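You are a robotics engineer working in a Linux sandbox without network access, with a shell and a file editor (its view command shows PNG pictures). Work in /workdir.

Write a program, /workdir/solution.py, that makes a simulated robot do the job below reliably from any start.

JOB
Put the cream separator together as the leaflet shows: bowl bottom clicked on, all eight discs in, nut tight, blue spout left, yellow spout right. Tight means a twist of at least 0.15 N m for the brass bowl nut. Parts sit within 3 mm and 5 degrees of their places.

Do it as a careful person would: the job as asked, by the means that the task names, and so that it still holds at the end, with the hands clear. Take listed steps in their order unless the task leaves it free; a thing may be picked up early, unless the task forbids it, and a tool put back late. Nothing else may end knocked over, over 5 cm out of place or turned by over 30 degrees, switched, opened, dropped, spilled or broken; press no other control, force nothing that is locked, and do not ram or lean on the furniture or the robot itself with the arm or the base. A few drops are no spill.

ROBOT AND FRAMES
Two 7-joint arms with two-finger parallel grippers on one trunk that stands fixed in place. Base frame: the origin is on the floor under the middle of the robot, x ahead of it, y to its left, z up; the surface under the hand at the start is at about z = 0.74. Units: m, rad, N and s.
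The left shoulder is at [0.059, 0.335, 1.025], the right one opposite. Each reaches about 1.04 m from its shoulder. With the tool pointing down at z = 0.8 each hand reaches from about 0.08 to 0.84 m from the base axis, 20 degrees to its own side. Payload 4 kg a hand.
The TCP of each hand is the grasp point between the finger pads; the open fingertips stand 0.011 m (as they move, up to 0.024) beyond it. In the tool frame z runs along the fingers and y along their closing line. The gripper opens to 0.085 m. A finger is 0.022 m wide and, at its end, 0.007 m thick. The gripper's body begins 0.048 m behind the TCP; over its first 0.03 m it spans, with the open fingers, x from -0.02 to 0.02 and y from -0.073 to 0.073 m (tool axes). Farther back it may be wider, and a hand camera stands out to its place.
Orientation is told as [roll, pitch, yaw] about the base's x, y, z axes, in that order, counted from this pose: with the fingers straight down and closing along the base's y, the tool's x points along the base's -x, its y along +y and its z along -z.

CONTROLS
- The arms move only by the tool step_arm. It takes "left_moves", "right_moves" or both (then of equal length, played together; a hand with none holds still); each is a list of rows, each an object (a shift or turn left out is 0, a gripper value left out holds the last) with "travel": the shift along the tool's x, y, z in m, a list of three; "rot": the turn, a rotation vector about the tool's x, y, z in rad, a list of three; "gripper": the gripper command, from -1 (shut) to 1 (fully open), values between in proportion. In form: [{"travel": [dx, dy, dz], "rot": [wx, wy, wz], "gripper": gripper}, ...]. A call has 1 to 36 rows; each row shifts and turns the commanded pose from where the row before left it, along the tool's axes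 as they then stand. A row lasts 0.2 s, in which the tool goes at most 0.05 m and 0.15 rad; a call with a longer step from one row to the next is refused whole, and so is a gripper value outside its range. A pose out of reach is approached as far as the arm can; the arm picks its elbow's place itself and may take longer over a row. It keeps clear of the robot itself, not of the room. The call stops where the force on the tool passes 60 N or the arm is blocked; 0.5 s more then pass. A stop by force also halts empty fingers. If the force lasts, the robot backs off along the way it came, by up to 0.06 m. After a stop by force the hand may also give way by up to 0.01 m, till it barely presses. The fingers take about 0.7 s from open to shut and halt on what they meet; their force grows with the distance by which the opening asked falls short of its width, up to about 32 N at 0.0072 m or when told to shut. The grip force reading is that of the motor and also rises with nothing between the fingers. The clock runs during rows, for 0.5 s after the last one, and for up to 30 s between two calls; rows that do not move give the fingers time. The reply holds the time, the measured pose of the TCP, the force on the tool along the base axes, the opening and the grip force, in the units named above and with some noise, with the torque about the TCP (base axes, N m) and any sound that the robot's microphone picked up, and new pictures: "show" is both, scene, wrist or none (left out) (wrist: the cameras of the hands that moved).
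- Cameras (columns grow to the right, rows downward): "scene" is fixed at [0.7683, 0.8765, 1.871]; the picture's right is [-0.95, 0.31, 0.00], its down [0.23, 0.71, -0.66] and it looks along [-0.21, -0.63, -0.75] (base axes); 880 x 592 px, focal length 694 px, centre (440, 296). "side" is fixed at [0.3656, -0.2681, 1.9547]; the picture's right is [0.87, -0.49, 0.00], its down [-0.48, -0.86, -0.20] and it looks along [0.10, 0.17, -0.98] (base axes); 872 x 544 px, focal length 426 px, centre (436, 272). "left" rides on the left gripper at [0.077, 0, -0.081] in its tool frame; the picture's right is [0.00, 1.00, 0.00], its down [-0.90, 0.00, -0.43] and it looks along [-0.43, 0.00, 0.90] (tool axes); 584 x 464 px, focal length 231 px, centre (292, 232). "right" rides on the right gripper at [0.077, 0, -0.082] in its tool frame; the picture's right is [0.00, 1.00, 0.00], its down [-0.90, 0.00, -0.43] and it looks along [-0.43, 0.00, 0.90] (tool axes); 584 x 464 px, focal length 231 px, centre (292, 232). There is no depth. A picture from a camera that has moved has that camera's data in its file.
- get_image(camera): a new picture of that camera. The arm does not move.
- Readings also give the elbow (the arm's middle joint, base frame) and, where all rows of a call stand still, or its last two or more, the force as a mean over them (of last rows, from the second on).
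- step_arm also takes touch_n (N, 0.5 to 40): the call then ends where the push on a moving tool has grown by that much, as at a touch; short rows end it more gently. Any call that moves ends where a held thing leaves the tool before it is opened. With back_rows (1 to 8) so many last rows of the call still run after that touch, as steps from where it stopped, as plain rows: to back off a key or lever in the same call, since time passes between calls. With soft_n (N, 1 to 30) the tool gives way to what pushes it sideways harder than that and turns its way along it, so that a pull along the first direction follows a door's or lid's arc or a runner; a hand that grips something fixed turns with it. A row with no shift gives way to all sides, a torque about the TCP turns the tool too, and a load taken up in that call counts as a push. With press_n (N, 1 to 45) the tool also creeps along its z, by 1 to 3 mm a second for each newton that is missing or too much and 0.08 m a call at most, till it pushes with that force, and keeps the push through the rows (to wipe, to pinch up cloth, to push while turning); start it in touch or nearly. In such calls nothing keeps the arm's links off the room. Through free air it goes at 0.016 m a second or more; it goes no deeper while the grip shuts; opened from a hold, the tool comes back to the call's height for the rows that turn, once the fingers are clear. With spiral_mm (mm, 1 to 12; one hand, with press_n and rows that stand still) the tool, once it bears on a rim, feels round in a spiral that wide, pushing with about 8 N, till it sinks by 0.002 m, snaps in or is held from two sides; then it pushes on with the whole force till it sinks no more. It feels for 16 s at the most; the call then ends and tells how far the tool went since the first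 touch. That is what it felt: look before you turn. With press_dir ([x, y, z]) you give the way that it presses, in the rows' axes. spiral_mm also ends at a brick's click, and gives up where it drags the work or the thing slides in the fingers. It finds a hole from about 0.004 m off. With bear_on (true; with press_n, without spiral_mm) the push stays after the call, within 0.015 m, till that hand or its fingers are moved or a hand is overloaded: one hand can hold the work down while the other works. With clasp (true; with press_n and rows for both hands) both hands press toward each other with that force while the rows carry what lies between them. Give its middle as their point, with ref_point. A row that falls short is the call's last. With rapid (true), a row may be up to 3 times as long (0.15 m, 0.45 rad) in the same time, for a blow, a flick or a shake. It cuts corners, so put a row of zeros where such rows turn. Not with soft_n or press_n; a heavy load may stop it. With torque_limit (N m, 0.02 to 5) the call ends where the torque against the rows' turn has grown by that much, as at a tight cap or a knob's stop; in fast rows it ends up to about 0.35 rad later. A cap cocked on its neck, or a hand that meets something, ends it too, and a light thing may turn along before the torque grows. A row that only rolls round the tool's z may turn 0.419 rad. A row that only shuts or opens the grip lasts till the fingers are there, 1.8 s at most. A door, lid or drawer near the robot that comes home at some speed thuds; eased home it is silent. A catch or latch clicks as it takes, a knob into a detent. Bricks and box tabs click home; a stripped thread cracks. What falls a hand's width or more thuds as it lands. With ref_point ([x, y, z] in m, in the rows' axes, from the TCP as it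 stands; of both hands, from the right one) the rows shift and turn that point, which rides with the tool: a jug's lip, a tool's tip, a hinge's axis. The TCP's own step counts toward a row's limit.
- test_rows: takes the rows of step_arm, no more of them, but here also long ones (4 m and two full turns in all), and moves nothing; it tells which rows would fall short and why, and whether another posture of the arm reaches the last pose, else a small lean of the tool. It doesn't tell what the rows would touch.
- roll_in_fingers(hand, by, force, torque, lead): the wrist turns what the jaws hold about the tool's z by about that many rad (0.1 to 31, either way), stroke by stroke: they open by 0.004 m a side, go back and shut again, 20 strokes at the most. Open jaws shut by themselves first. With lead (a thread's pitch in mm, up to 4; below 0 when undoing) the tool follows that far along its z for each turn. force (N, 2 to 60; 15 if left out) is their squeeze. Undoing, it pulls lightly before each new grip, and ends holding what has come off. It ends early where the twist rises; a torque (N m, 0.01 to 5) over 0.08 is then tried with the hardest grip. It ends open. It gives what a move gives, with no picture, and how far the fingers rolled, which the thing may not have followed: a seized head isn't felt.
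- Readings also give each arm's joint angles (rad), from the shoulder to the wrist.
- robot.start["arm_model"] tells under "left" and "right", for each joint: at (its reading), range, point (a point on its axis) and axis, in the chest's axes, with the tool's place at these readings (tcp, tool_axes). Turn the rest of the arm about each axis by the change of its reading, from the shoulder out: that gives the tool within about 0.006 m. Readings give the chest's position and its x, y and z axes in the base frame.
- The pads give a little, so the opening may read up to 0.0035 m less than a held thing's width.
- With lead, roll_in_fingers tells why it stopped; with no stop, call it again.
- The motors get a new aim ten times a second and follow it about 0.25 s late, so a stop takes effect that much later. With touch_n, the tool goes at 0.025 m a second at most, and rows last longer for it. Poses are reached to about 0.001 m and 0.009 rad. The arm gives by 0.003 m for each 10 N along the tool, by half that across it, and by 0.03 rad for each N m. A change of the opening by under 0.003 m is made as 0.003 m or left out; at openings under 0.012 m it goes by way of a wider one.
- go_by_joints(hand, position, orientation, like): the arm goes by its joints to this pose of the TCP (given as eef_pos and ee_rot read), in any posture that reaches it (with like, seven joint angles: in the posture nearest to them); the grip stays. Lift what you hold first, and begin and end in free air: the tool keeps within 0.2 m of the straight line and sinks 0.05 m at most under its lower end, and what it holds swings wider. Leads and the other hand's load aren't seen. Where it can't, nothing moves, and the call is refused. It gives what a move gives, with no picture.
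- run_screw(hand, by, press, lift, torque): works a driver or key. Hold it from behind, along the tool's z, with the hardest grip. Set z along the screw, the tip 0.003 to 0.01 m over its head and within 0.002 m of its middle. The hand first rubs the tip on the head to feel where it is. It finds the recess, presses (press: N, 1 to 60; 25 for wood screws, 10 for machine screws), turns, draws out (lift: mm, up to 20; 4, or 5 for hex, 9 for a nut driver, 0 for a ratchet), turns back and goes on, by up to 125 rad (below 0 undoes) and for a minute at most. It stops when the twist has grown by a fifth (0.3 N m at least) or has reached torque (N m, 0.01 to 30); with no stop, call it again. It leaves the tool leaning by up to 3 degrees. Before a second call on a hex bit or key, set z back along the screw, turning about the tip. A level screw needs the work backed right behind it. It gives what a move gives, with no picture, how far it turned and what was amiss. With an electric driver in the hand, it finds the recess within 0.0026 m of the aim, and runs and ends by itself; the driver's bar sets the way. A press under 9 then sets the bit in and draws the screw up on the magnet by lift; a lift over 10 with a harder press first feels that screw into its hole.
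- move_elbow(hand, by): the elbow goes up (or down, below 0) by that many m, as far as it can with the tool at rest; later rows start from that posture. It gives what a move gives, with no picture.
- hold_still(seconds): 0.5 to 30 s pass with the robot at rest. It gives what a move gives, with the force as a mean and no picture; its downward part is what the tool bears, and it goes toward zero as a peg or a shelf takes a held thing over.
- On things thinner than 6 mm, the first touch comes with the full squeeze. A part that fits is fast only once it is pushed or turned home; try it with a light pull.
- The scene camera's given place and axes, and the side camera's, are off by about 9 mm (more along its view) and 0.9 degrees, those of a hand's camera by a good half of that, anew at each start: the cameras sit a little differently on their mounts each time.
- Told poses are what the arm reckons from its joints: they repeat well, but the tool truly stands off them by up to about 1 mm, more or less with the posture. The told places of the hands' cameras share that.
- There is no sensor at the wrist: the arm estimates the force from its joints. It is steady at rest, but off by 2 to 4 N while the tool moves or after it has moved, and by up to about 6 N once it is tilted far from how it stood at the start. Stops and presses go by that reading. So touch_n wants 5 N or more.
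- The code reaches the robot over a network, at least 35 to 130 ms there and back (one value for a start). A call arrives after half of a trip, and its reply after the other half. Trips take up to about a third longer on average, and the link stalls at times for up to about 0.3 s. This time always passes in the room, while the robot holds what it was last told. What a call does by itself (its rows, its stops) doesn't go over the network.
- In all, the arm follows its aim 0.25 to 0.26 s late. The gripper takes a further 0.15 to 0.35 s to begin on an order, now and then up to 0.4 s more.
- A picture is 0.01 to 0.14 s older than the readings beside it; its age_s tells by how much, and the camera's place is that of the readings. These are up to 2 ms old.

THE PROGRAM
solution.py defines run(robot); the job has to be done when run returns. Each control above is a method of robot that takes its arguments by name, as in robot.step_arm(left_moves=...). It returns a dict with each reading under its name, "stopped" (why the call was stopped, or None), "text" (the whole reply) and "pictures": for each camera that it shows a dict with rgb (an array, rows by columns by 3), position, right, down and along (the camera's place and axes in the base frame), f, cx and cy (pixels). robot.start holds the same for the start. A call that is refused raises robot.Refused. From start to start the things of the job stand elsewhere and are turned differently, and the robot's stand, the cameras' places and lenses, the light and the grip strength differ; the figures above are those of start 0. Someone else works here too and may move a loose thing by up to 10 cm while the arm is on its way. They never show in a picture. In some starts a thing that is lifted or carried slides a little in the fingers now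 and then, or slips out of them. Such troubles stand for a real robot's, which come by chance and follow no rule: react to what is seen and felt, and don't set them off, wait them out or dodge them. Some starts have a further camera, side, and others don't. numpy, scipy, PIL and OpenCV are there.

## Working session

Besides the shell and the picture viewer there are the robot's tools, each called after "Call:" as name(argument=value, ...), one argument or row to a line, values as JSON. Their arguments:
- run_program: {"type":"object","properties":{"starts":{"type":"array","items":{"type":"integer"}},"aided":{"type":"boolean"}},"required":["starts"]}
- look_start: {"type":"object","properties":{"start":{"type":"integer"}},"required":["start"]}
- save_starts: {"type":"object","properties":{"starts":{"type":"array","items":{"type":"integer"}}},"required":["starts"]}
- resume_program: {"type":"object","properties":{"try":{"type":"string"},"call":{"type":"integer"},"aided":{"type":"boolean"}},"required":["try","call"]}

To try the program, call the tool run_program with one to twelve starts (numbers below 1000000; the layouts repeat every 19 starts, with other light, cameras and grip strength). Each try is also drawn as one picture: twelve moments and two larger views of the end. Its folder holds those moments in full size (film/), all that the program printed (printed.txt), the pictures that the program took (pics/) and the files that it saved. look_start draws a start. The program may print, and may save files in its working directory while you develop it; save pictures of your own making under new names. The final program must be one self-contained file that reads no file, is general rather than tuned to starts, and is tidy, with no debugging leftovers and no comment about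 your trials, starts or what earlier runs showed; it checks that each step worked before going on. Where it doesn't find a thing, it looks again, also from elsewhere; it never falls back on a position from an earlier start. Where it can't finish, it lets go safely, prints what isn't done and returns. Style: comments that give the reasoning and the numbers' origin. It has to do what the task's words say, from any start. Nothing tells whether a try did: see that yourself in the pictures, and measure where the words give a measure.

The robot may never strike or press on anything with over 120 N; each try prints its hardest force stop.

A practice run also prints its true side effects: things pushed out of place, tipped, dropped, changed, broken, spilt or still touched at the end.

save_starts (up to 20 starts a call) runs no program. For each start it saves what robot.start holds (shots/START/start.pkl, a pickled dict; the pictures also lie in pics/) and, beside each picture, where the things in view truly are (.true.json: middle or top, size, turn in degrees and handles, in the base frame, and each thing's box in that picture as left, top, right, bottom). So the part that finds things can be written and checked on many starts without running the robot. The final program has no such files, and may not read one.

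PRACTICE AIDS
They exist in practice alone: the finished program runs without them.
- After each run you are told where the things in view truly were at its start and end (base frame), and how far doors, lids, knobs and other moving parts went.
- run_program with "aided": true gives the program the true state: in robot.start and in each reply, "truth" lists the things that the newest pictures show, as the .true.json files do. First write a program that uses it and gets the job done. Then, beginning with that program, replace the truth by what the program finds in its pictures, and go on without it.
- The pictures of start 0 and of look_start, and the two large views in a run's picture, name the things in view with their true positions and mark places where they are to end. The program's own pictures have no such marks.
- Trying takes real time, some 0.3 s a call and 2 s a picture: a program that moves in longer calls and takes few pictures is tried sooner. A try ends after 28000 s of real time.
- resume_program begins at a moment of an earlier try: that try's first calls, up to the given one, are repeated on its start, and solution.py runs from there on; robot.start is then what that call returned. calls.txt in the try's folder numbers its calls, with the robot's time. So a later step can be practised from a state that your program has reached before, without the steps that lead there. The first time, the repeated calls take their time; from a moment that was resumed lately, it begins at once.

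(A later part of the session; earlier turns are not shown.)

```bash
cd /workdir; cat src/1_geometry.py src/2_shapes.py
```

```text
"""Put the cream separator together in the order of its leaflet.

The hand cameras find each part by laying the outlines of its measured shape over the pictures.
A small planner picks the hand and the grip, by way of a stop on the table where no one grip
serves both ends. Every part is looked at before it is gripped, in the fingers, and in its seat.

Lengths are in m unless a table says mm. A pose is a 4 x 4 matrix; a part's frame has its origin
in the middle of its foot and z along its axis.
"""
from copy import copy
from dataclasses import dataclass, replace
from functools import cached_property, lru_cache
from itertools import islice, product

import cv2
import numpy as np
from scipy.ndimage import maximum_filter
from scipy.spatial.transform import Rotation

TABLE = 0.74  # height of the table's top, from the job's description
MM = 0.001
DEG = np.pi / 180
UP = np.array([0.0, 0.0, 1.0])


class Trouble(Exception):
    """A step did not go as expected; the text says what was seen or felt."""


# ---------------------------------------------------------------------------------------------
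# Poses
# ---------------------------------------------------------------------------------------------

def norm(v):
    return np.linalg.norm(v, axis=-1)


def unit(v):
    return v / np.maximum(norm(v)[..., None], 1e-12)


def wrap(angle):
    return (angle + np.pi) % (2 * np.pi) - np.pi


def frame(axes=np.eye(3), origin=(0, 0, 0)):
    pose = np.zeros(np.broadcast_shapes(np.shape(axes)[:-2], np.shape(origin)[:-1]) + (4, 4))
    pose[..., :3, :3], pose[..., :3, 3], pose[..., 3, 3] = axes, origin, 1
    return pose


def shift(x=0.0, y=0.0, z=0.0):
    return frame(origin=np.stack(np.broadcast_arrays(x, y, z), -1))


def raised(pose, height):
    return shift(z=height) @ pose


def turn(rotation_vector):
    shape = np.shape(rotation_vector)[:-1]
    axes = Rotation.from_rotvec(np.reshape(rotation_vector, (-1, 3))).as_matrix()
    return frame(axes.reshape(shape + (3, 3)))


def spin(angle):
    return turn(np.multiply.outer(angle, UP))


def pitch(angle):
    return turn(np.multiply.outer(angle, [0.0, 1.0, 0.0]))


def inverse(pose):
    return np.linalg.inv(pose)


def place(pose):
    return pose[..., :3, 3]


def axis(pose):
    return pose[..., :3, 2]


def moved(pose, points):
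    """The points (n by 3) of a frame as seen from outside it, for one pose or an array of them."""
    return points @ np.swapaxes(pose[..., :3, :3], -1, -2) + pose[..., None, :3, 3]


def rotation_vector(pose):
    return Rotation.from_matrix(pose[:3, :3]).as_rotvec()


def swing(a, b):
    """The rotation vector of the shortest turn from direction a to direction b."""
    normal = np.cross(a, b)
    return unit(normal) * np.arctan2(norm(normal), a @ b)


def tilt(pose):
    return np.arccos(np.clip(pose[..., 2, 2], -1, 1))


def heading(pose):
    return np.arctan2(pose[1, 0], pose[0, 0])


def motion(step):
    """The pose for a shift (three numbers) and a rotation vector (three more)."""
    return frame(origin=step[..., :3]) @ turn(step[..., 3:])


def lattice(*ranges):
    """All combinations of the values, one to a row."""
    return np.stack(np.meshgrid(*ranges, indexing="ij"), -1).reshape(-1, len(ranges))


def batches(rows):
    """The rows, a few hundred at a time, which keeps the arrays of a search small."""
    return np.array_split(rows, 1 + len(rows) // 300)


def spread(reach, step):
    """Values a step apart from -reach to reach, 0 among them."""
    count = int(round(reach / step))
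    return np.arange(-count, count + 1) * step


# ---------------------------------------------------------------------------------------------
# Shapes
# ---------------------------------------------------------------------------------------------

class Turned:
    """A solid of revolution, given by the corners (radius, height; mm) of its section."""

    CELL, BORDER = 0.5 * MM, 80 * MM  # of the table of distances

    def __init__(self, corners, pose=np.eye(4)):
        self.pose = pose
        self.corners = np.array(corners) * MM
        self.sides = np.roll(self.corners, -1, 0) - self.corners
        bends = (unit(self.sides) * unit(np.roll(self.sides, 1, 0))).sum(1)
        self.rims = self.corners[(self.corners[:, 0] > 0) & (bends < np.cos(25 * DEG))]
        size = np.round((self.corners.max(0) + [self.BORDER, 2 * self.BORDER]) / self.CELL).astype(int)
        outside = np.ones(size[::-1], np.uint8)
        outline = np.round((self.corners + [0, self.BORDER]) / self.CELL).astype(np.int32)
        cv2.fillPoly(outside, [outline], 0)
        self.distances = cv2.distanceTransform(outside, cv2.DIST_L2, 5) * self.CELL

    def distance(self, points):
        """How far the points are from the solid: 0 inside, and counted only up to BORDER."""
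        rows = (points[..., 2] + self.BORDER) / self.CELL + 0.5
        columns = np.hypot(points[..., 0], points[..., 1]) / self.CELL + 0.5
        return self.distances[np.clip(rows, 0, self.distances.shape[0] - 1).astype(int),
                              np.clip(columns, 0, self.distances.shape[1] - 1).astype(int)]

    def skin(self, gap):
        """Points all over the surface, about a gap apart."""
        rings = [self.ring(*(corner + share * side), gap)[0]
                 for corner, side in zip(self.corners, self.sides) if corner[0] or side[0]
                 for share in np.arange(0, 1, 1 / np.ceil(norm(side) / gap))]
        return np.concatenate(rings)

    @staticmethod
    def ring(radius, height, gap):
        angles = np.linspace(0, 2 * np.pi, int(2 * np.pi * radius / gap) + 3, endpoint=False)
        cos, sin, zero = np.cos(angles), np.sin(angles), np.zeros_like(angles)
        return np.c_[radius * cos, radius * sin, zero + height], np.c_[-sin, cos, zero]

    def lines(self, eye, gap):
        """Points and directions of the lines that an eye may see: the rims and the outlines."""
        found = [self.ring(radius, height, gap) for radius, height in self.rims]
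        for (radius, height), (dr, dz) in zip(self.corners, self.sides):
            if abs(dz) < 4 * MM or not (radius or dr):
                continue
            # The outline of a cone runs where its normal is square to the line of sight.
            cosine = (radius + dr / dz * (eye[2] - height)) / max(np.hypot(*eye[:2]), 1e-6)
            if abs(cosine) >= 1:
                continue
            count = int(np.hypot(dr, dz) / gap) + 1
            shares = (np.arange(count)[:, None] + 0.5) / count
            for angle in np.arctan2(eye[1], eye[0]) + np.arccos(cosine) * np.array([-1, 1]):
                outward = np.array([np.cos(angle), np.sin(angle), 0])
                along = dr * outward + dz * UP
                found.append((radius * outward + height * UP + shares * along,
                              np.tile(unit(along), (count, 1))))
        return [np.concatenate(each) for each in zip(*found)]

    def hides(self, points, eye):
        """Whether the solid lies between each point and the eye: a ray cuts each cone twice."""
        rays = unit(eye - points)
        (r0, z0), (dr, dz) = self.corners.T, self.sides.T
        start, ray = points[:, None], rays[:, None]
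        offset, slope = dz * r0 + dr * (start[..., 2] - z0), dr * ray[..., 2]
        a = dz ** 2 * (ray[..., :2] ** 2).sum(-1) - slope ** 2
        b = dz ** 2 * (ray[..., :2] * start[..., :2]).sum(-1) - slope * offset
        c = dz ** 2 * (start[..., :2] ** 2).sum(-1) - offset ** 2
        root = np.sqrt(np.maximum(b * b - a * c, 0))
        hidden = np.zeros(len(points), bool)
        for far in (-b + root, -b - root):
            far = far / np.where(a == 0, 1e-30, a)
            cut = start + far[..., None] * ray
            r, z = np.hypot(cut[..., 0], cut[..., 1]) - r0, cut[..., 2] - z0
            share = (r * dr + z * dz) / (dr ** 2 + dz ** 2)
            on_side = (abs(share - 0.5) < 0.5) & (np.hypot(r - share * dr, z - share * dz) < 1e-5)
            hidden |= (on_side & (far > 0.3 * MM) & (far < norm(eye - points)[:, None])).any(1)
        return hidden


class Block:
    """A box of a size (mm) round the origin of its pose."""

    def __init__(self, size, pose):
        self.pose = pose
        self.half = np.array(size) * MM / 2

    def distance(self, points):
        return norm(np.maximum(abs(points) - self.half, 0))

    def skin(self, gap):
        shares = lattice(*[np.linspace(-1, 1, int(2 * half / gap) + 2) for half in self.half])
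        return shares[abs(shares).max(1) == 1] * self.half

    def lines(self, eye, gap):
        shares = lattice(*[np.linspace(-1, 1, int(2 * half / gap) + 2) for half in self.half])
        shares = shares[(abs(shares) == 1).sum(1) == 2]
        return shares * self.half, 1.0 * (abs(shares) < 1)

    def hides(self, points, eye):
        rays = eye - points + 1e-12
        ends = (np.array([-1, 1])[:, None, None] * (self.half - 0.1 * MM) - points) / rays
        return np.maximum(ends.min(0).max(1), 0) < np.minimum(ends.max(0).min(1), 1)


@dataclass(eq=False)
class Kind:
    """A sort of thing on the table."""

    name: str
    paint: str
    solids: list
    span: float = 0  # degrees of turn about its own axis that have to be told apart
    two_way: bool = False  # whether it is the same upside down

    def __post_init__(self):
        self.skin = np.concatenate([moved(s.pose, s.skin(7 * MM)) for s in self.solids])
        self.height = self.skin[:, 2].max()
        self.radius = norm(self.skin[:, :2]).max()
        self.middle = UP * self.height / 2
        self.bound = norm(self.skin - self.middle).max()

    @property
    def foot(self):
        """The radius that it stands on."""
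        return self.skin[self.skin[:, 2] < MM, 0].max()

    @property
    def balance(self):
        """The tilt from which it falls over."""
        return np.arctan2(self.foot, self.skin[:, 2].mean())

    def above_table(self, pose):
        return moved(pose, self.skin)[:, 2].min() > TABLE - MM

    def rests(self):
        """The poses in which it may lie over the table's origin: upright, then on those long sides
        of its section's hull that its weight falls within. A spout on its side rolls either way
        till its pipe meets the table."""
        poses = [shift(z=TABLE)]
        if isinstance(self.solids[-1], Turned):
            half, weight = self.solids[-1].corners, np.array([0, self.skin[:, 2].mean()])
            hull = cv2.convexHull(np.vstack([half, half * [-1, 1]]).astype(np.float32))[:, 0]
            for corner, side in zip(hull, np.roll(hull, -1, 0) - hull):
                angle = np.arctan2(side[1], side[0]) % (2 * np.pi)
                stable = norm(side) > 0.5 * self.bound and 0 < (weight - corner) @ side < side @ side
                if stable and 0 < angle < (179 if self.two_way else 181) * DEG:
                    pose = shift(z=TABLE) @ pitch(angle) @ shift(-corner[0], 0, -corner[1])
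                    roll = next(roll for roll in np.arange(180) * DEG if self.above_table(pose @ spin(roll)))
                    poses += [pose @ spin(each) for each in {roll, -roll}]
        return [shift(*-moved(pose, self.middle[None])[0, :2]) @ pose for pose in poses]


def pipe(start, end):
    """The pipe of a spout, between two points (radius, height; mm) on the part's x side."""
    run = np.subtract(end, start)
    pose = shift(start[0] * MM, 0, start[1] * MM) @ pitch(np.arctan2(*run))
    return Turned([(0, 0), (8.3, 0), (8.3, norm(run)), (0, norm(run))], pose)


# The sections were measured in close pictures of the parts, to about half a millimetre.
BASE = Kind("base", "green", [Turned([
    (0, 0), (70, 0), (70, 7), (62, 7), (58, 56), (54, 60), (45, 60), (45, 63), (43, 66.5), (4, 66.5),
    (4, 96), (0, 96)])])
BOTTOM = Kind("bowl bottom", "steel", [Turned([
    (4.7, 0), (40, 0), (40, 14), (38, 14), (38, 8), (25, 8), (11.5, 30), (7.8, 30), (7.8, 107),
    (5.5, 110), (4.7, 110)])])
RING = Kind("rubber ring", "red", [Turned([(32, 0), (37, 0), (37, 5), (32, 5)])], two_way=True)
DISC = Kind("disc", "steel", [Turned([
    (29, 0), (31, 0), (16, 22), (12.8, 22), (12.8, 26), (8.5, 26), (8.5, 21), (15, 21)])])
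TOP_DISC = Kind("top disc", "white", [Turned([
    (29, 0), (31, 0), (16, 22), (13, 22), (13, 36), (8.5, 36), (8.5, 21), (15, 21)])])
HOOD = Kind("hood", "steel", [Turned([
    (35, 0), (37, 0), (37, 50), (17, 79), (17, 88), (8.5, 88), (8.5, 82), (15, 79), (35, 50)])])
NUT = Kind("nut", "yellow", [Turned([
    (8.7, 0), (14.1, 0), (14.8, 0.7), (14.8, 9), (14.1, 9.7), (8.7, 9.7), (8.3, 9.3), (8.3, 0.4)])],
    two_way=True)
BLUE = Kind("blue spout", "blue", [pipe((57, 82.5), (111.5, 72)), Turned([
    (46, 0), (49, 0), (49, 68), (58, 68), (58, 92), (55, 92), (55, 71), (30, 71), (30, 89), (27, 89),
    (27, 68), (46, 68)])], span=360)
YELLOW = Kind("yellow spout", "yellow", [pipe((57, 22), (111.5, 12.5)), Turned([
    (52, 0), (54.5, 0), (54.5, 6), (58, 6), (58, 32), (55, 32), (55, 9), (21, 19), (21, 16), (52, 6)])],
    span=360)
CHAMBER = Kind("float chamber", "white", [Turned([
    (52, 0), (54.5, 0), (54.5, 6), (58, 6), (58, 40), (55, 40), (55, 12), (28.5, 12), (28.5, 21.5),
    (26, 21.5), (26, 12), (3.5, 12), (3.5, 6), (52, 6)])])
FLOAT = Kind("float", "red", [Turned([
    (0, 0), (22.8, 0), (24.8, 2), (24.8, 10), (22.8, 12), (7.8, 12), (7.8, 20), (6.8, 21), (0, 21)])])
TANK = Kind("tank", "steel", [Turned([
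    (52, 0), (54.5, 0), (54.5, 6), (58, 6), (68, 34), (69.5, 63.5), (71.5, 63.5), (71.5, 65.5),
    (67.5, 65.5), (66.5, 34), (56, 9), (11.5, 9), (11.5, 27), (6.5, 27), (6.5, 9), (0, 9), (0, 6),
    (52, 6)])])
PLUG = Kind("plug", "black", [Turned([
    (0, 0), (4.5, 0), (5.8, 2), (5.8, 61), (10.1, 61), (10.8, 61.7), (10.8, 78), (8.9, 80), (0, 80)])])
STAND = Kind("wooden stand", "wood", [Block((57, 57, 26), shift(z=13 * MM))], span=90)
REST = Kind("wooden rest", "wood", [Block((8, 60, 10), shift(x * MM, 0, 5 * MM)) for x in (-25, 25)]
            + [Block((42, 8, 4), shift(z=2 * MM))], span=180)
LEAFLET = Kind("leaflet", "white", [Block((297, 420, 2), pitch(-58 * DEG) @ shift(148.5 * MM))],
               span=60)  # it faces the reader


@dataclass(eq=False)
class Thing:
    """One thing, and where it is believed to be."""

    kind: Kind
    pose: np.ndarray
    fitted: bool = False  # whether it sits in its place on the separator
    propped: bool = False  # whether it leans on something rather than rests on the table
    strayed: bool = False  # whether it was lost, and may have fallen over

    @property
    def lies(self):
        return 20 * DEG < tilt(self.pose) < 160 * DEG

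    @property
    def aimed(self):
        """Whether a turn about the vertical changes how it looks."""
        return self.kind.span > 0 or self.lies

    @property
    def middle(self):
        return moved(self.pose, self.kind.middle[None])[0]

    @property
    def skin(self):
        return moved(self.pose, self.kind.skin)

    def footprint(self):
        return cv2.convexHull(self.skin[:, :2].astype(np.float32))

    def overlaps(self, other):
        """Whether the two claim the same spot of the table. Things may lie on the wooden ones, and
        stand under what is fitted on the base. A part that fell may lie in or over one whose colour it
        can't be taken for; black is that of any hole."""
        paints = {self.kind.paint, other.kind.paint}
        if len(paints) > 1 and "wood" in paints or other.fitted and other.kind is not BASE:
            return False
        unlike = len(paints) > 1 and paints != {"steel", "white"} and self.kind.paint != "black"
        if self.strayed and unlike and other.kind is not BASE:
            return False
        if norm(self.middle - other.middle) > self.kind.bound + other.kind.bound:
            return False
        prints = [thing.footprint() / MM for thing in (self, other)]
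        return cv2.intersectConvexConvex(*prints)[0] > 0.35 * min(map(cv2.contourArea, prints))

    def solids(self):
        return [(solid, self.pose @ solid.pose) for solid in self.kind.solids]

    def distance(self, points):
        return np.min([solid.distance(moved(inverse(pose), points))
                       for solid, pose in self.solids()], 0)

    def hides(self, points, eye):
        hidden = np.zeros(len(points), bool)
        rays = unit(eye - points)
        near = norm(np.cross(self.middle - points, rays)) < self.kind.bound
        for solid, pose in self.solids() if near.any() else ():
            local = moved(inverse(pose), np.vstack([points[near], eye]))
            hidden[near] |= solid.hides(local[:-1], local[-1])
        return hidden

    def lines(self, eye, gap):
        """Points and directions along the thing's edges and outlines, hidden ones among them."""
        found = []
        for solid, pose in self.solids():
            points, directions = solid.lines(moved(inverse(pose), eye[None])[0], gap)
            found.append((moved(pose, points), directions @ pose[:3, :3].T))
        return [np.concatenate(each) for each in zip(*found)]


def without(things, *some):
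    return [other for other in things if other not in some]


def as_one(things):
    """The things joined into one, in the frame of the first."""
    solids = []
    for solid, pose in (pair for thing in things for pair in thing.solids()):
        solids.append(copy(solid))
        solids[-1].pose = inverse(things[0].pose) @ pose
    return Thing(Kind("several things", "", solids), things[0].pose)
```

```bash
cd /workdir; cat src/3_vision.py src/4_search.py
```

```text
# ---------------------------------------------------------------------------------------------
# Seeing
# ---------------------------------------------------------------------------------------------

TRUST = 0.25  # weight of an edge point that is a pixel off; low, as neighbours share their errors
FEW = 20  # points added to each count, which discounts the fit of what is barely in view


def finger_reach(opening):
    """How far the fingertips stand beyond the TCP. They swing on links 57 mm long."""
    return (24.3 - 57.15) * MM + np.sqrt((57.15 * MM) ** 2 - (opening / 2 - 5 * MM) ** 2)


def finger_pieces(opening):
    """The convex pieces of the gripper: half their width along x, and their section in y and z."""
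    gap, tip = opening / 2 / MM, finger_reach(opening) / MM
    pad = [(gap, tip), (gap + 7, tip), (gap + 13, tip - 38), (gap, tip - 38)]
    heel = [(gap + 2, tip - 38), (gap + 14, tip - 36), (gap + 31, tip - 47), (gap + 29, tip - 56),
            (gap + 2, tip - 48)]
    inner_link = [(gap + 2, tip - 43), (gap + 12, tip - 39), (20, -72), (7, -72)]
    outer_link = [(gap + 32, tip - 48), (gap + 20, tip - 48), (30, -72), (gap / 2 + 50, -72)]
    palm = [(0, -60), (25, -60), (38, -72), (0, -72)]
    return [(half * MM, np.array(section) * [side * MM, MM]) for side in (-1, 1) for half, section
            in ((11, pad), (14, heel), (20, inner_link), (14, outer_link), (27, palm))]


def ramp(value, none, full):
    return np.clip((value - none) / (full - none), 0, 1)


def paints(red, blue, light):
    """How well colours fit each paint, from 0 to 1.

    The arguments are the logarithms of red to green, blue to green and brightness, less the same
    of the brown table top; that takes out the camera's cast and the light. The ramps lie between
    the ranges that were measured on the things and on the top.
    """
    grey = ramp(blue - red, 0.1, 0.22) * ramp(red, -0.45, -0.3)
    return {"table": ramp(np.hypot(red, blue), 0.12, 0.07) * ramp(abs(light), 0.9, 0.6),
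            "steel": grey * ramp(light, -1.1, -0.7),
            "white": grey * ramp(light, 0.1, 0.55),
            "red": ramp(red, 0.12, 0.3) * ramp(blue, -0.5, -0.3),
            "blue": ramp(blue, 0.3, 0.45) * ramp(red, -0.25, -0.4),
            "yellow": ramp(blue, -0.1, -0.25) * ramp(red, 0.25, 0.12),
            "green": ramp(red, -0.3, -0.5) * ramp(blue, 0.3, 0.15),
            "wood": ramp(light, 0.3, 0.55) * ramp(blue, 0.12, 0.04) * ramp(red, 0.15, 0.05),
            "black": grey * ramp(light, -0.2, -0.55)}


PAINTS = {name: number for number, name in enumerate(paints(0, 0, 0))}


class View:
    """A picture of a hand's camera, made ready for finding things."""

    def __init__(self, picture, hand):
        axes = np.c_[picture["right"], picture["down"], picture["along"]]
        self.told = frame(Rotation.from_matrix(axes).as_matrix(), picture["position"])
        if hand.camera is None:
            hand.camera = inverse(hand.measured) @ self.told
        self.hand, self.tool, self.opening = hand, self.told @ inverse(hand.camera), hand.opening
        self.focal = picture["f"]
        self.centre = np.array([picture["cx"], picture["cy"]]) - 0.5  # counted in pixels' middles
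        self.size = np.array(picture["rgb"].shape[1::-1])

        image = cv2.GaussianBlur(np.float32(picture["rgb"]), (0, 0), 0.7)
        dx, dy = (cv2.Sobel(image, cv2.CV_32F, *way, scale=1 / 8) for way in ((1, 0), (0, 1)))
        # The doubled angle of each edge, as a vector whose length is near 1 where it is distinct.
        doubled = np.dstack([(dx * dx - dy * dy).sum(2), (2 * dx * dy).sum(2)]) \
            / ((dx * dx + dy * dy).sum(2, keepdims=True) + 6 ** 2)
        self.sharp, self.soft = np.float16(doubled), np.float16(cv2.GaussianBlur(doubled, (0, 0), 2))
        self.image = np.uint8(image + 0.5)
        self.mask_fingers()

    @cached_property
    def paints(self):
        """How well each pixel fits each paint, from 0 to 255."""
        logs = np.log(np.float32(np.dstack([self.image, self.image.mean(2)])) + 6)
        tones = np.dstack([logs[..., 0] - logs[..., 1], logs[..., 2] - logs[..., 1], logs[..., 3]])
        # In front of the robot, most of what is seen is the table's top.
        pixels, _ = self.project(lattice(np.arange(0.42, 0.75, 0.01), spread(0.5, 0.01), [TABLE]))
        pixels = pixels[self.read(self.free, pixels)]
        if self.hand.brown is None or len(pixels) > 300:
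            self.hand.brown = np.median(self.read(tones, pixels), 0)
        tones -= self.hand.brown
        # Its sheen changes slowly over the picture, so each pixel is set against the top near it.
        top = np.float32(self.free & (abs(tones) < (0.1, 0.1, 0.5)).all(2))[..., None]
        sums = cv2.blur(np.dstack([tones * top, top]), (121, 121))
        tones -= sums[..., :3] / (sums[..., 3:] + 0.03)
        return np.dstack([np.uint8(255 * fit) for fit in paints(*np.moveaxis(tones, 2, 0)).values()])

    def mask_fingers(self):
        """Mark as free what shows the room rather than the gripper or the picture's border."""
        covered = np.zeros(self.size[::-1], np.uint8)
        for half, section in finger_pieces(self.opening):
            corners = np.array([(x, y, z) for x in (-half, half) for y, z in section])
            pixels, _ = self.project(moved(self.tool, corners))
            cv2.fillConvexPoly(covered, cv2.convexHull(pixels.round().astype(np.int32)), 1)
        self.free = np.cumsum(cv2.dilate(covered, np.ones((7, 7))), 0) == 0  # the hand rises from below
        self.free[[0, 1, -2, -1]] = self.free[:, [0, 1, -2, -1]] = False

    @property
    def pose(self):
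        return self.told @ self.hand.mount

    @property
    def eye(self):
        return place(self.pose)

    def project(self, points):
        local = (points - self.eye) @ self.pose[:3, :3]
        depth = np.maximum(local[..., 2], 5 * MM)
        return local[..., :2] / depth[..., None] * self.focal + self.centre, depth

    def read(self, image, pixels):
        index = np.clip(pixels + 0.5, 0, self.size - 1).astype(np.int32)
        return image.reshape(-1, *image.shape[2:]).take(index[..., 1] * self.size[0] + index[..., 0], 0)

    def visible(self, points, directions, things):
        """The points of lines that the things don't hide, and the lines' normals in the picture."""
        keep = self.read(self.free, self.project(points)[0])
        for thing in things:
            keep[keep] = ~thing.hides(points[keep], self.eye)
        points, directions = points[keep], directions[keep]
        along = unit(self.project(points + 0.1 * MM * directions)[0] - self.project(points)[0])
        return points, along[:, ::-1] * [1, -1]

    def lines(self, thing, others=(), gap=4):
        """The thing's visible lines, a point every so many pixels."""
        gap = gap * norm(thing.middle - self.eye) / self.focal
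        return self.visible(*thing.lines(self.eye, gap), [thing, *others])

    def agreement(self, pixels, normals, soft=False):
        """For each point, 1 on a distinct edge that runs its way, -1 across one, 0 on none."""
        (x, y), edges = np.float32(normals.T), self.read(self.soft if soft else self.sharp, pixels)
        return edges[..., 0] * (x * x - y * y) + edges[..., 1] * (2 * x * y)

    def slide(self, points, normals, reach):
        """As edges(), but all points move as one: no line can then be taken for its neighbour."""
        slides, pixels = lattice(spread(reach, 1), spread(reach, 1)), self.project(points)[0]
        scores = np.concatenate([self.agreement(pixels + some[:, None], normals).sum(1) for some in batches(slides)])
        distinct = scores.max() > 0.35 * (len(points) + FEW)
        return normals @ slides[scores.argmax()], np.full(len(points), float(distinct))

    def edges(self, points, normals, reach):
        """How far along each normal (pixels) the nearest distinct edge lies, and its weight."""
        steps = spread(reach + 1, 0.25)
        pixels = (self.project(points)[0][:, None] + steps[:, None] * normals[:, None]).astype(np.float32)
        samples = cv2.remap(np.float32(self.image), pixels, None, cv2.INTER_CUBIC)
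        slope, steps = norm(samples[:, 4:] - samples[:, :-4]), steps[3:-3]
        before, here, after = slope[:, :-2], slope[:, 1:-1], slope[:, 2:]
        merit = (here >= before) * (here > after) * here / (here + 20) * np.exp(-(steps / reach) ** 2)
        best = np.arange(len(points)), merit.argmax(1)
        bend = np.minimum(before[best] - 2 * here[best] + after[best], -1e-6)
        offset = steps[best[1]] + np.clip(0.125 * (before[best] - after[best]) / bend, -0.25, 0.25)
        return offset, (merit[best] > 0) * here[best] ** 2 / (here[best] ** 2 + 15 ** 2)

    def band(self, points, normals):
        """As edges(), but for the middle of a red band within 9 mm."""
        pixels, depths = self.project(points)
        steps = np.outer(self.focal / depths, spread(9 * MM, 0.25 * MM))
        pixels = pixels[:, None] + steps[..., None] * normals[:, None]
        red = self.read(self.paints, pixels)[..., PAINTS["red"]] / 255
        whole = self.read(self.free, pixels).all(1) & (red.mean(1) > 0.12)
        return (red * steps).sum(1) / (red.sum(1) + 1e-6), 1.0 * whole

    def misses(self, thing, others, reach):
        """Points on the thing, their normals, how far along these they are seen, and how surely."""
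        if thing.kind is RING:  # its edges lie too close together to be told apart
            points, directions = Turned.ring(*RING.solids[0].corners.mean(0), 2 * MM)
            points, directions = moved(thing.pose, points), directions @ thing.pose[:3, :3].T
            points, normals = self.visible(points, directions, others)
            return points, normals, *self.band(points, normals)
        points, normals = self.lines(thing, others)
        if len(points) < 8:
            return points, normals, np.zeros(len(points)), np.zeros(len(points))
        return points, normals, *(self.slide if reach > 3 else self.edges)(points, normals, reach)


def adjust(things, views, freedom, others=(), reaches=(3, 2, 1.5, 1.5), about=None, hand=None):
    """Move the things till their lines lie on the edges in the views (Gauss-Newton).

    freedom says how far a thing may be off, along and about the x, y and z of the frame "about";
    without one, those of the base, at the thing's middle. reaches tell for each round how many
    pixels away an edge is sought. With a hand, the mount of its camera is found too.
    """
    spreads = np.r_[np.tile(freedom, len(things)), [4 * MM] * 3, [0.6 * DEG] * 3] + 1e-9
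    if hand is None:
        spreads[-6:] = 1e-9
    total = np.zeros(len(spreads))
    pivots = [frame(origin=thing.middle) if about is None else about for thing in things]
    for reach in reaches:
        matrix, vector = np.diag(spreads ** -2), -total / spreads ** 2
        for (number, thing), view in product(enumerate(things), views):
            points, normals, offsets, weights = view.misses(thing, without(others, thing), reach)
            weights = TRUST * weights / (1 + (offsets / (0.35 * reach)) ** 2)
            pixels, depths = view.project(points)
            axes, pivot = view.pose[:3, :3], pivots[number]
            sway = (normals * (pixels - view.centre)).sum(1)
            slopes = np.c_[normals * view.focal, -sway] / depths[:, None] @ axes.T
            rows = np.c_[slopes @ pivot[:3, :3], np.cross(points - place(pivot), slopes) @ pivot[:3, :3],
                         -slopes @ axes, -np.cross(points - view.eye, slopes) @ axes]
            index = np.r_[6 * number:6 * number + 6, -6:0]
            matrix[np.ix_(index, index)] += rows.T @ (rows * weights[:, None])
            vector[index] += rows.T @ (weights * offsets)
        step = spreads * np.linalg.solve(matrix * np.outer(spreads, spreads), vector * spreads)
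        total += step
        for thing, pivot, own in zip(things, pivots, step.reshape(-1, 6)):
            thing.pose = pivot @ motion(own) @ inverse(pivot) @ thing.pose
        if hand is not None:
            hand.mount = hand.mount @ motion(step[-6:])


# ---------------------------------------------------------------------------------------------
# Finding
# ---------------------------------------------------------------------------------------------

FAINT = 0.25  # the least fit that bears out a belief
SURE = 0.42  # the least fit of a thing that counts as seen
PLAIN = 0.62  # and the fit from which there is no need to look further


def fits(thing, views, others, motions=np.eye(4)[None], soft=False):
    """How well the thing fits after each motion: about 0.7 where it is, under 0.4 where it is not."""
    total, count = np.zeros(len(motions)), FEW
    for view in views:
        points, normals = view.lines(thing, others, gap=max(4, thing.kind.bound / (12 * MM)))
        for some in batches(np.arange(len(motions))):
            pixels, _ = view.project(moved(motions[some], points))
            total[some] += (view.agreement(pixels, normals, soft) * view.read(view.free, pixels)).sum(1)
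        count += len(points)
    return total / count


def match(thing, views, others, motions=np.eye(4)[None], soft=False):
    """Leave the thing in the motion where it fits best, and tell how well."""
    scores = fits(thing, views, others, motions, soft)
    thing.pose = motions[scores.argmax()] @ thing.pose
    return scores.max()


def refit(thing, views, others, about, ranges, freedom):
    """Find the thing near its believed pose, and tell how well it fits.

    The ranges are shifts along and turns about the x, y and z of the frame "about". The believed
    pose and the best few of those are adjusted; the farther one ends, the better it has to fit.
    """
    motions = about @ motion(lattice(*ranges)) @ inverse(about)
    scores = fits(thing, views, others, motions, soft=True).reshape([len(each) for each in ranges])
    peaks = np.flatnonzero(scores == maximum_filter(scores, 3))
    trials = []
    for start in (np.eye(4), *motions[peaks[np.argsort(-scores.flat[peaks])[:6]]]):
        trial = replace(thing, pose=start @ thing.pose)
        adjust([trial], views, freedom, others, (3 if trials else 5, 3, 2, 1.5, 1.5), about)
        fit = match(trial, views, others)
        doubt = 0.15 * ramp(norm(trial.skin - thing.skin).max(), 0.5 * MM, 5 * MM)
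        trials.append((fit - doubt, fit, trial.pose))
    _, fit, thing.pose = max(trials, key=lambda trial: trial[0])
    return fit


def slides(thing, reach, step):
    """Motions over the table, with turns where they show."""
    x, y, arc = lattice(spread(reach, step), spread(reach, step), spread(reach * thing.aimed, step)).T
    return shift(x, y) @ shift(*thing.middle) @ spin(arc / thing.kind.bound) @ shift(*-thing.middle)


def fit_of(thing, views, others):
    """How well the thing fits where it is. A spout is first turned to where its pipe is seen,
    which is too small a share of the whole to be found with it; without the pipe it doesn't fit."""
    if thing.kind.span < 360:
        return match(thing, views, others)
    kind, trials = replace(thing.kind, solids=thing.kind.solids[:1]), []
    for pose in thing.pose @ spin(spread(30 if thing.fitted else 180, 6) * DEG):
        alone, turns = Thing(kind, pose), pose @ spin(spread(3, 1) * DEG) @ inverse(pose)
        trials.append((match(alone, views, [replace(thing, pose=pose), *others], turns), alone.pose))
    fit, pose = max(trials, key=lambda pair: pair[0])
    if fit < (0.15 if thing.fitted else FAINT):  # in its seat, it is seen against its own colour
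        return fit
    thing.pose = pose
    return match(thing, views, others)


def hanging(disc, views, others):
    """The first disc as it hangs with one edge on the ring, if it does. It then tilts about its neck,
    by so little that a free fit takes the ring's edge for its own; so both states are tried outright."""
    neck = disc.pose @ shift(z=24 * MM)
    tilted = raised(neck, 1.2 * MM) @ spin(np.arange(12) * 30 * DEG) @ pitch(4.7 * DEG) @ inverse(neck)
    trials = [replace(disc, pose=change @ disc.pose) for change in (np.eye(4), *tilted)]
    scores = np.array([np.mean([fits(trial, [view], others, slides(disc, 1.2 * MM, 0.3 * MM)).max() for view in views])
                       for trial in trials])
    return trials[scores.argmax()] if scores.max() > scores[0] + 0.015 else None


def present(thing, views, others):
    """Whether a part that fell toward its seat is there. What lies under it has many of the same
    lines, so that its fit alone doesn't tell: it has to beat that of the lines that it would hide."""
    if thing.kind in (RING, NUT, FLOAT):  # nothing beside them has their colour
        shown = [view.read(view.paints, view.project(thing.skin)[0])[:, PAINTS[thing.kind.paint]] for view in views]
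        return np.mean(shown) > 25
    motions, total, count = slides(thing, 1.5 * MM, 0.3 * MM), 0, FEW
    for view, other in product(views, [other for other in others if other.fitted]):
        points, normals = view.lines(other, without(others, other))
        hidden = thing.hides(points, view.eye)
        total += view.agreement(view.project(moved(motions, points[hidden]))[0], normals[hidden]).sum(1)
        count += hidden.sum()
    return fits(thing, views, others, motions).max() > total.max() / count - 0.03


def settle(thing, views, others):
    """Fit the thing flat on the table, or propped on something where several views show that.
    Tell how well it fits."""
    spin_freedom, others = 5 * DEG * thing.aimed, without(others, thing)
    adjust([thing], views, [3 * MM, 3 * MM, 0, 0, 0, spin_freedom], others)
    if len(views) > 1:
        free, flat = replace(thing, propped=True), match(thing, views, others)
        freedom = [3 * MM, 3 * MM, 5 * MM, 8 * DEG, 8 * DEG, spin_freedom]
        if flat < PLAIN and thing.kind.paint != "wood" and thing.kind is not LEAFLET:
            ranges = [spread(12 * MM, 4 * MM)] * 2 + [np.arange(-4, 29, 4) * MM] + [spread(36 * DEG, 9 * DEG)] * 2
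            refit(free, views[:3], others, frame(origin=thing.middle), ranges + [[0]], freedom)
        adjust([free], views, freedom, others, (3, 3, 2, 1.5))
        better = thing.kind is RING or match(free, views, others) > flat + 0.05
        if thing.propped or (better and (free.skin - thing.skin)[:, 2].max() > 3.5 * MM):
            thing.pose, thing.propped = free.pose, True
    return fit_of(thing, views, others)


def locate(thing, views, others):
    """Settle the thing by close views, within a finger's width of where it is believed to be; one
    that has strayed, either way up. Tell how well it fits."""
    trials = [replace(thing)]
    if thing.strayed and not (thing.lies or thing.propped or thing.kind.two_way):
        trials.append(replace(thing, pose=thing.pose @ shift(z=thing.kind.height) @ pitch(np.pi)))
    for trial in trials:
        if not trial.propped:
            match(trial, views, others, slides(trial, 9 * MM, 1.5 * MM), soft=True)
    fit, best = max(((settle(trial, views, others), trial) for trial in trials), key=lambda pair: pair[0])
    thing.pose, thing.propped = best.pose, best.propped
    return fit


def best_views(thing, views, count=5):
    """The views that show the most of the thing, and the largest."""
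    def worth(view):
        pixels, depths = view.project(thing.skin[::5])
        return np.mean(view.read(view.free, pixels)) ** 2 / norm(thing.middle - view.eye)

    return [view for view in sorted(views, key=worth, reverse=True)[:count] if worth(view) > 0]


class Colours:
    """The paints that the views agree on in the space over the table, cell by cell."""

    CELL = 6 * MM

    def __init__(self, views):
        # The space spans what the arms reach, up to the top of the highest part.
        xs, ys, heights = (np.arange(*span, self.CELL) for span in ((0.1, 1.15), (-0.9, 0.9), (0, 0.115)))
        self.floor, layers = lattice(xs, ys, [TABLE]).reshape(len(xs), len(ys), 3), []
        for height in heights:
            cells, total, weights = self.floor + height * UP, 0, 1e-6
            for view in views:
                pixels, _ = view.project(cells)
                weight = np.float32(view.read(view.free, pixels) / norm(cells - view.eye) ** 2)[..., None]
                total, weights = total + view.read(view.paints, pixels) * weight, weights + weight
            layers.append(np.uint8(total / weights))
        self.cells = np.moveaxis(np.array(layers), 3, 0).copy()

    def paint(self, name, layer=0):
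        return self.cells[PAINTS[name], layer] / np.float32(255)

    def table(self):
        """The corners of the table's top: the rectangle round the largest brown patch."""
        brown = cv2.morphologyEx(np.uint8(self.paint("table") > 0.6), cv2.MORPH_OPEN, np.ones((3, 3)))
        _, labels, sizes, _ = cv2.connectedComponentsWithStats(brown)
        patch = self.floor[labels == 1 + sizes[1:, cv2.CC_STAT_AREA].argmax(), :2]
        return cv2.boxPoints(cv2.minAreaRect(patch.astype(np.float32)))

    def vote(self, kind, pose):
        """For each spot, how much of the kind's paint lies on it there, with bare table round it."""
        cells = np.round((moved(pose, kind.skin) - TABLE * UP) / self.CELL).astype(int)
        cells = cells[cells[:, 2] < self.cells.shape[1]]
        size = abs(cells[:, :2]).max() + 4
        covered = np.zeros((2 * size + 1, 2 * size + 1), np.uint8)
        covered[cells[:, 0] + size, cells[:, 1] + size] = 1
        halo = np.float32(cv2.dilate(covered, np.ones((7, 7))) - cv2.dilate(covered, np.ones((3, 3))))
        sample = np.random.default_rng(0).permutation(cells)[:150]
        on = sum(np.roll(self.paint(kind.paint, max(z, 0)), (-x, -y), (0, 1)) for x, y, z in sample) / len(sample)
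        return on * (0.2 + cv2.filter2D(self.paint("table"), -1, halo / halo.sum()))

    def guesses(self, kind, rest, table):
        """The poses on the table that the colours speak for, the likeliest first."""
        span = 360 if Thing(kind, rest).lies else kind.span
        poses = spin(spread(span / 2, 10) * DEG) @ rest
        votes = np.array([self.vote(kind, pose) for pose in poses])
        best = votes.max(0)
        peaks = np.argwhere((best == maximum_filter(best, 7)) & (best > 0.08))
        peaks = sorted(map(tuple, peaks), key=lambda cell: -best[cell])
        return [shift(*self.floor[cell][:2]) @ poses[votes[:, cell[0], cell[1]].argmax()]
                for cell in peaks if inside(table, self.floor[cell]) > -20 * MM]


def inside(outline, point):
    """How far the point lies inside the outline; below 0 outside."""
    return cv2.pointPolygonTest(outline, (float(point[0]), float(point[1])), True)


def find(wanted, views, known, table, fallen=False):
    """Search the views for the wanted kinds beside the known things; strike those found off the list.

    The colours give guesses and the edges judge them. Each round takes the best ones, which
    leaves fewer false guesses for the next. Unless they may have fallen, things are taken to
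    stand upright till the last round.
    """
    colours, found = Colours(views) if wanted else None, []
    for upright, least, tries in ((not fallen, 0.55, 4), (not fallen, 0.5, 8), (False, SURE, 12)):
        scored = []
        for kind in dict.fromkeys(wanted):
            for rest in kind.rests()[:1 if upright else None]:
                guesses = (Thing(kind, pose, strayed=fallen) for pose in colours.guesses(kind, rest, table))
                guesses = (guess for guess in guesses if not any(map(guess.overlaps, known + found)))
                for guess in islice(guesses, tries + 2 * wanted.count(kind)):
                    seen, step = best_views(guess, views), max(3 * MM, kind.bound / 40)
                    for reach in (5 * step, 3 * step):
                        match(guess, seen[:3], known + found, slides(guess, reach, step), soft=True)
                    scored.append((match(guess, seen, known + found, slides(guess, step, step / 3)), guess))
        # From afar, a flat part looks much the same upside down; upright is likelier.
        for score, guess in sorted(scored, key=lambda pair: 0.04 * (tilt(pair[1].pose) > DEG) - pair[0]):
            if score > least and guess.kind in wanted and not any(map(guess.overlaps, known + found)):
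                wanted.remove(guess.kind)
                found.append(guess)
    return found
```

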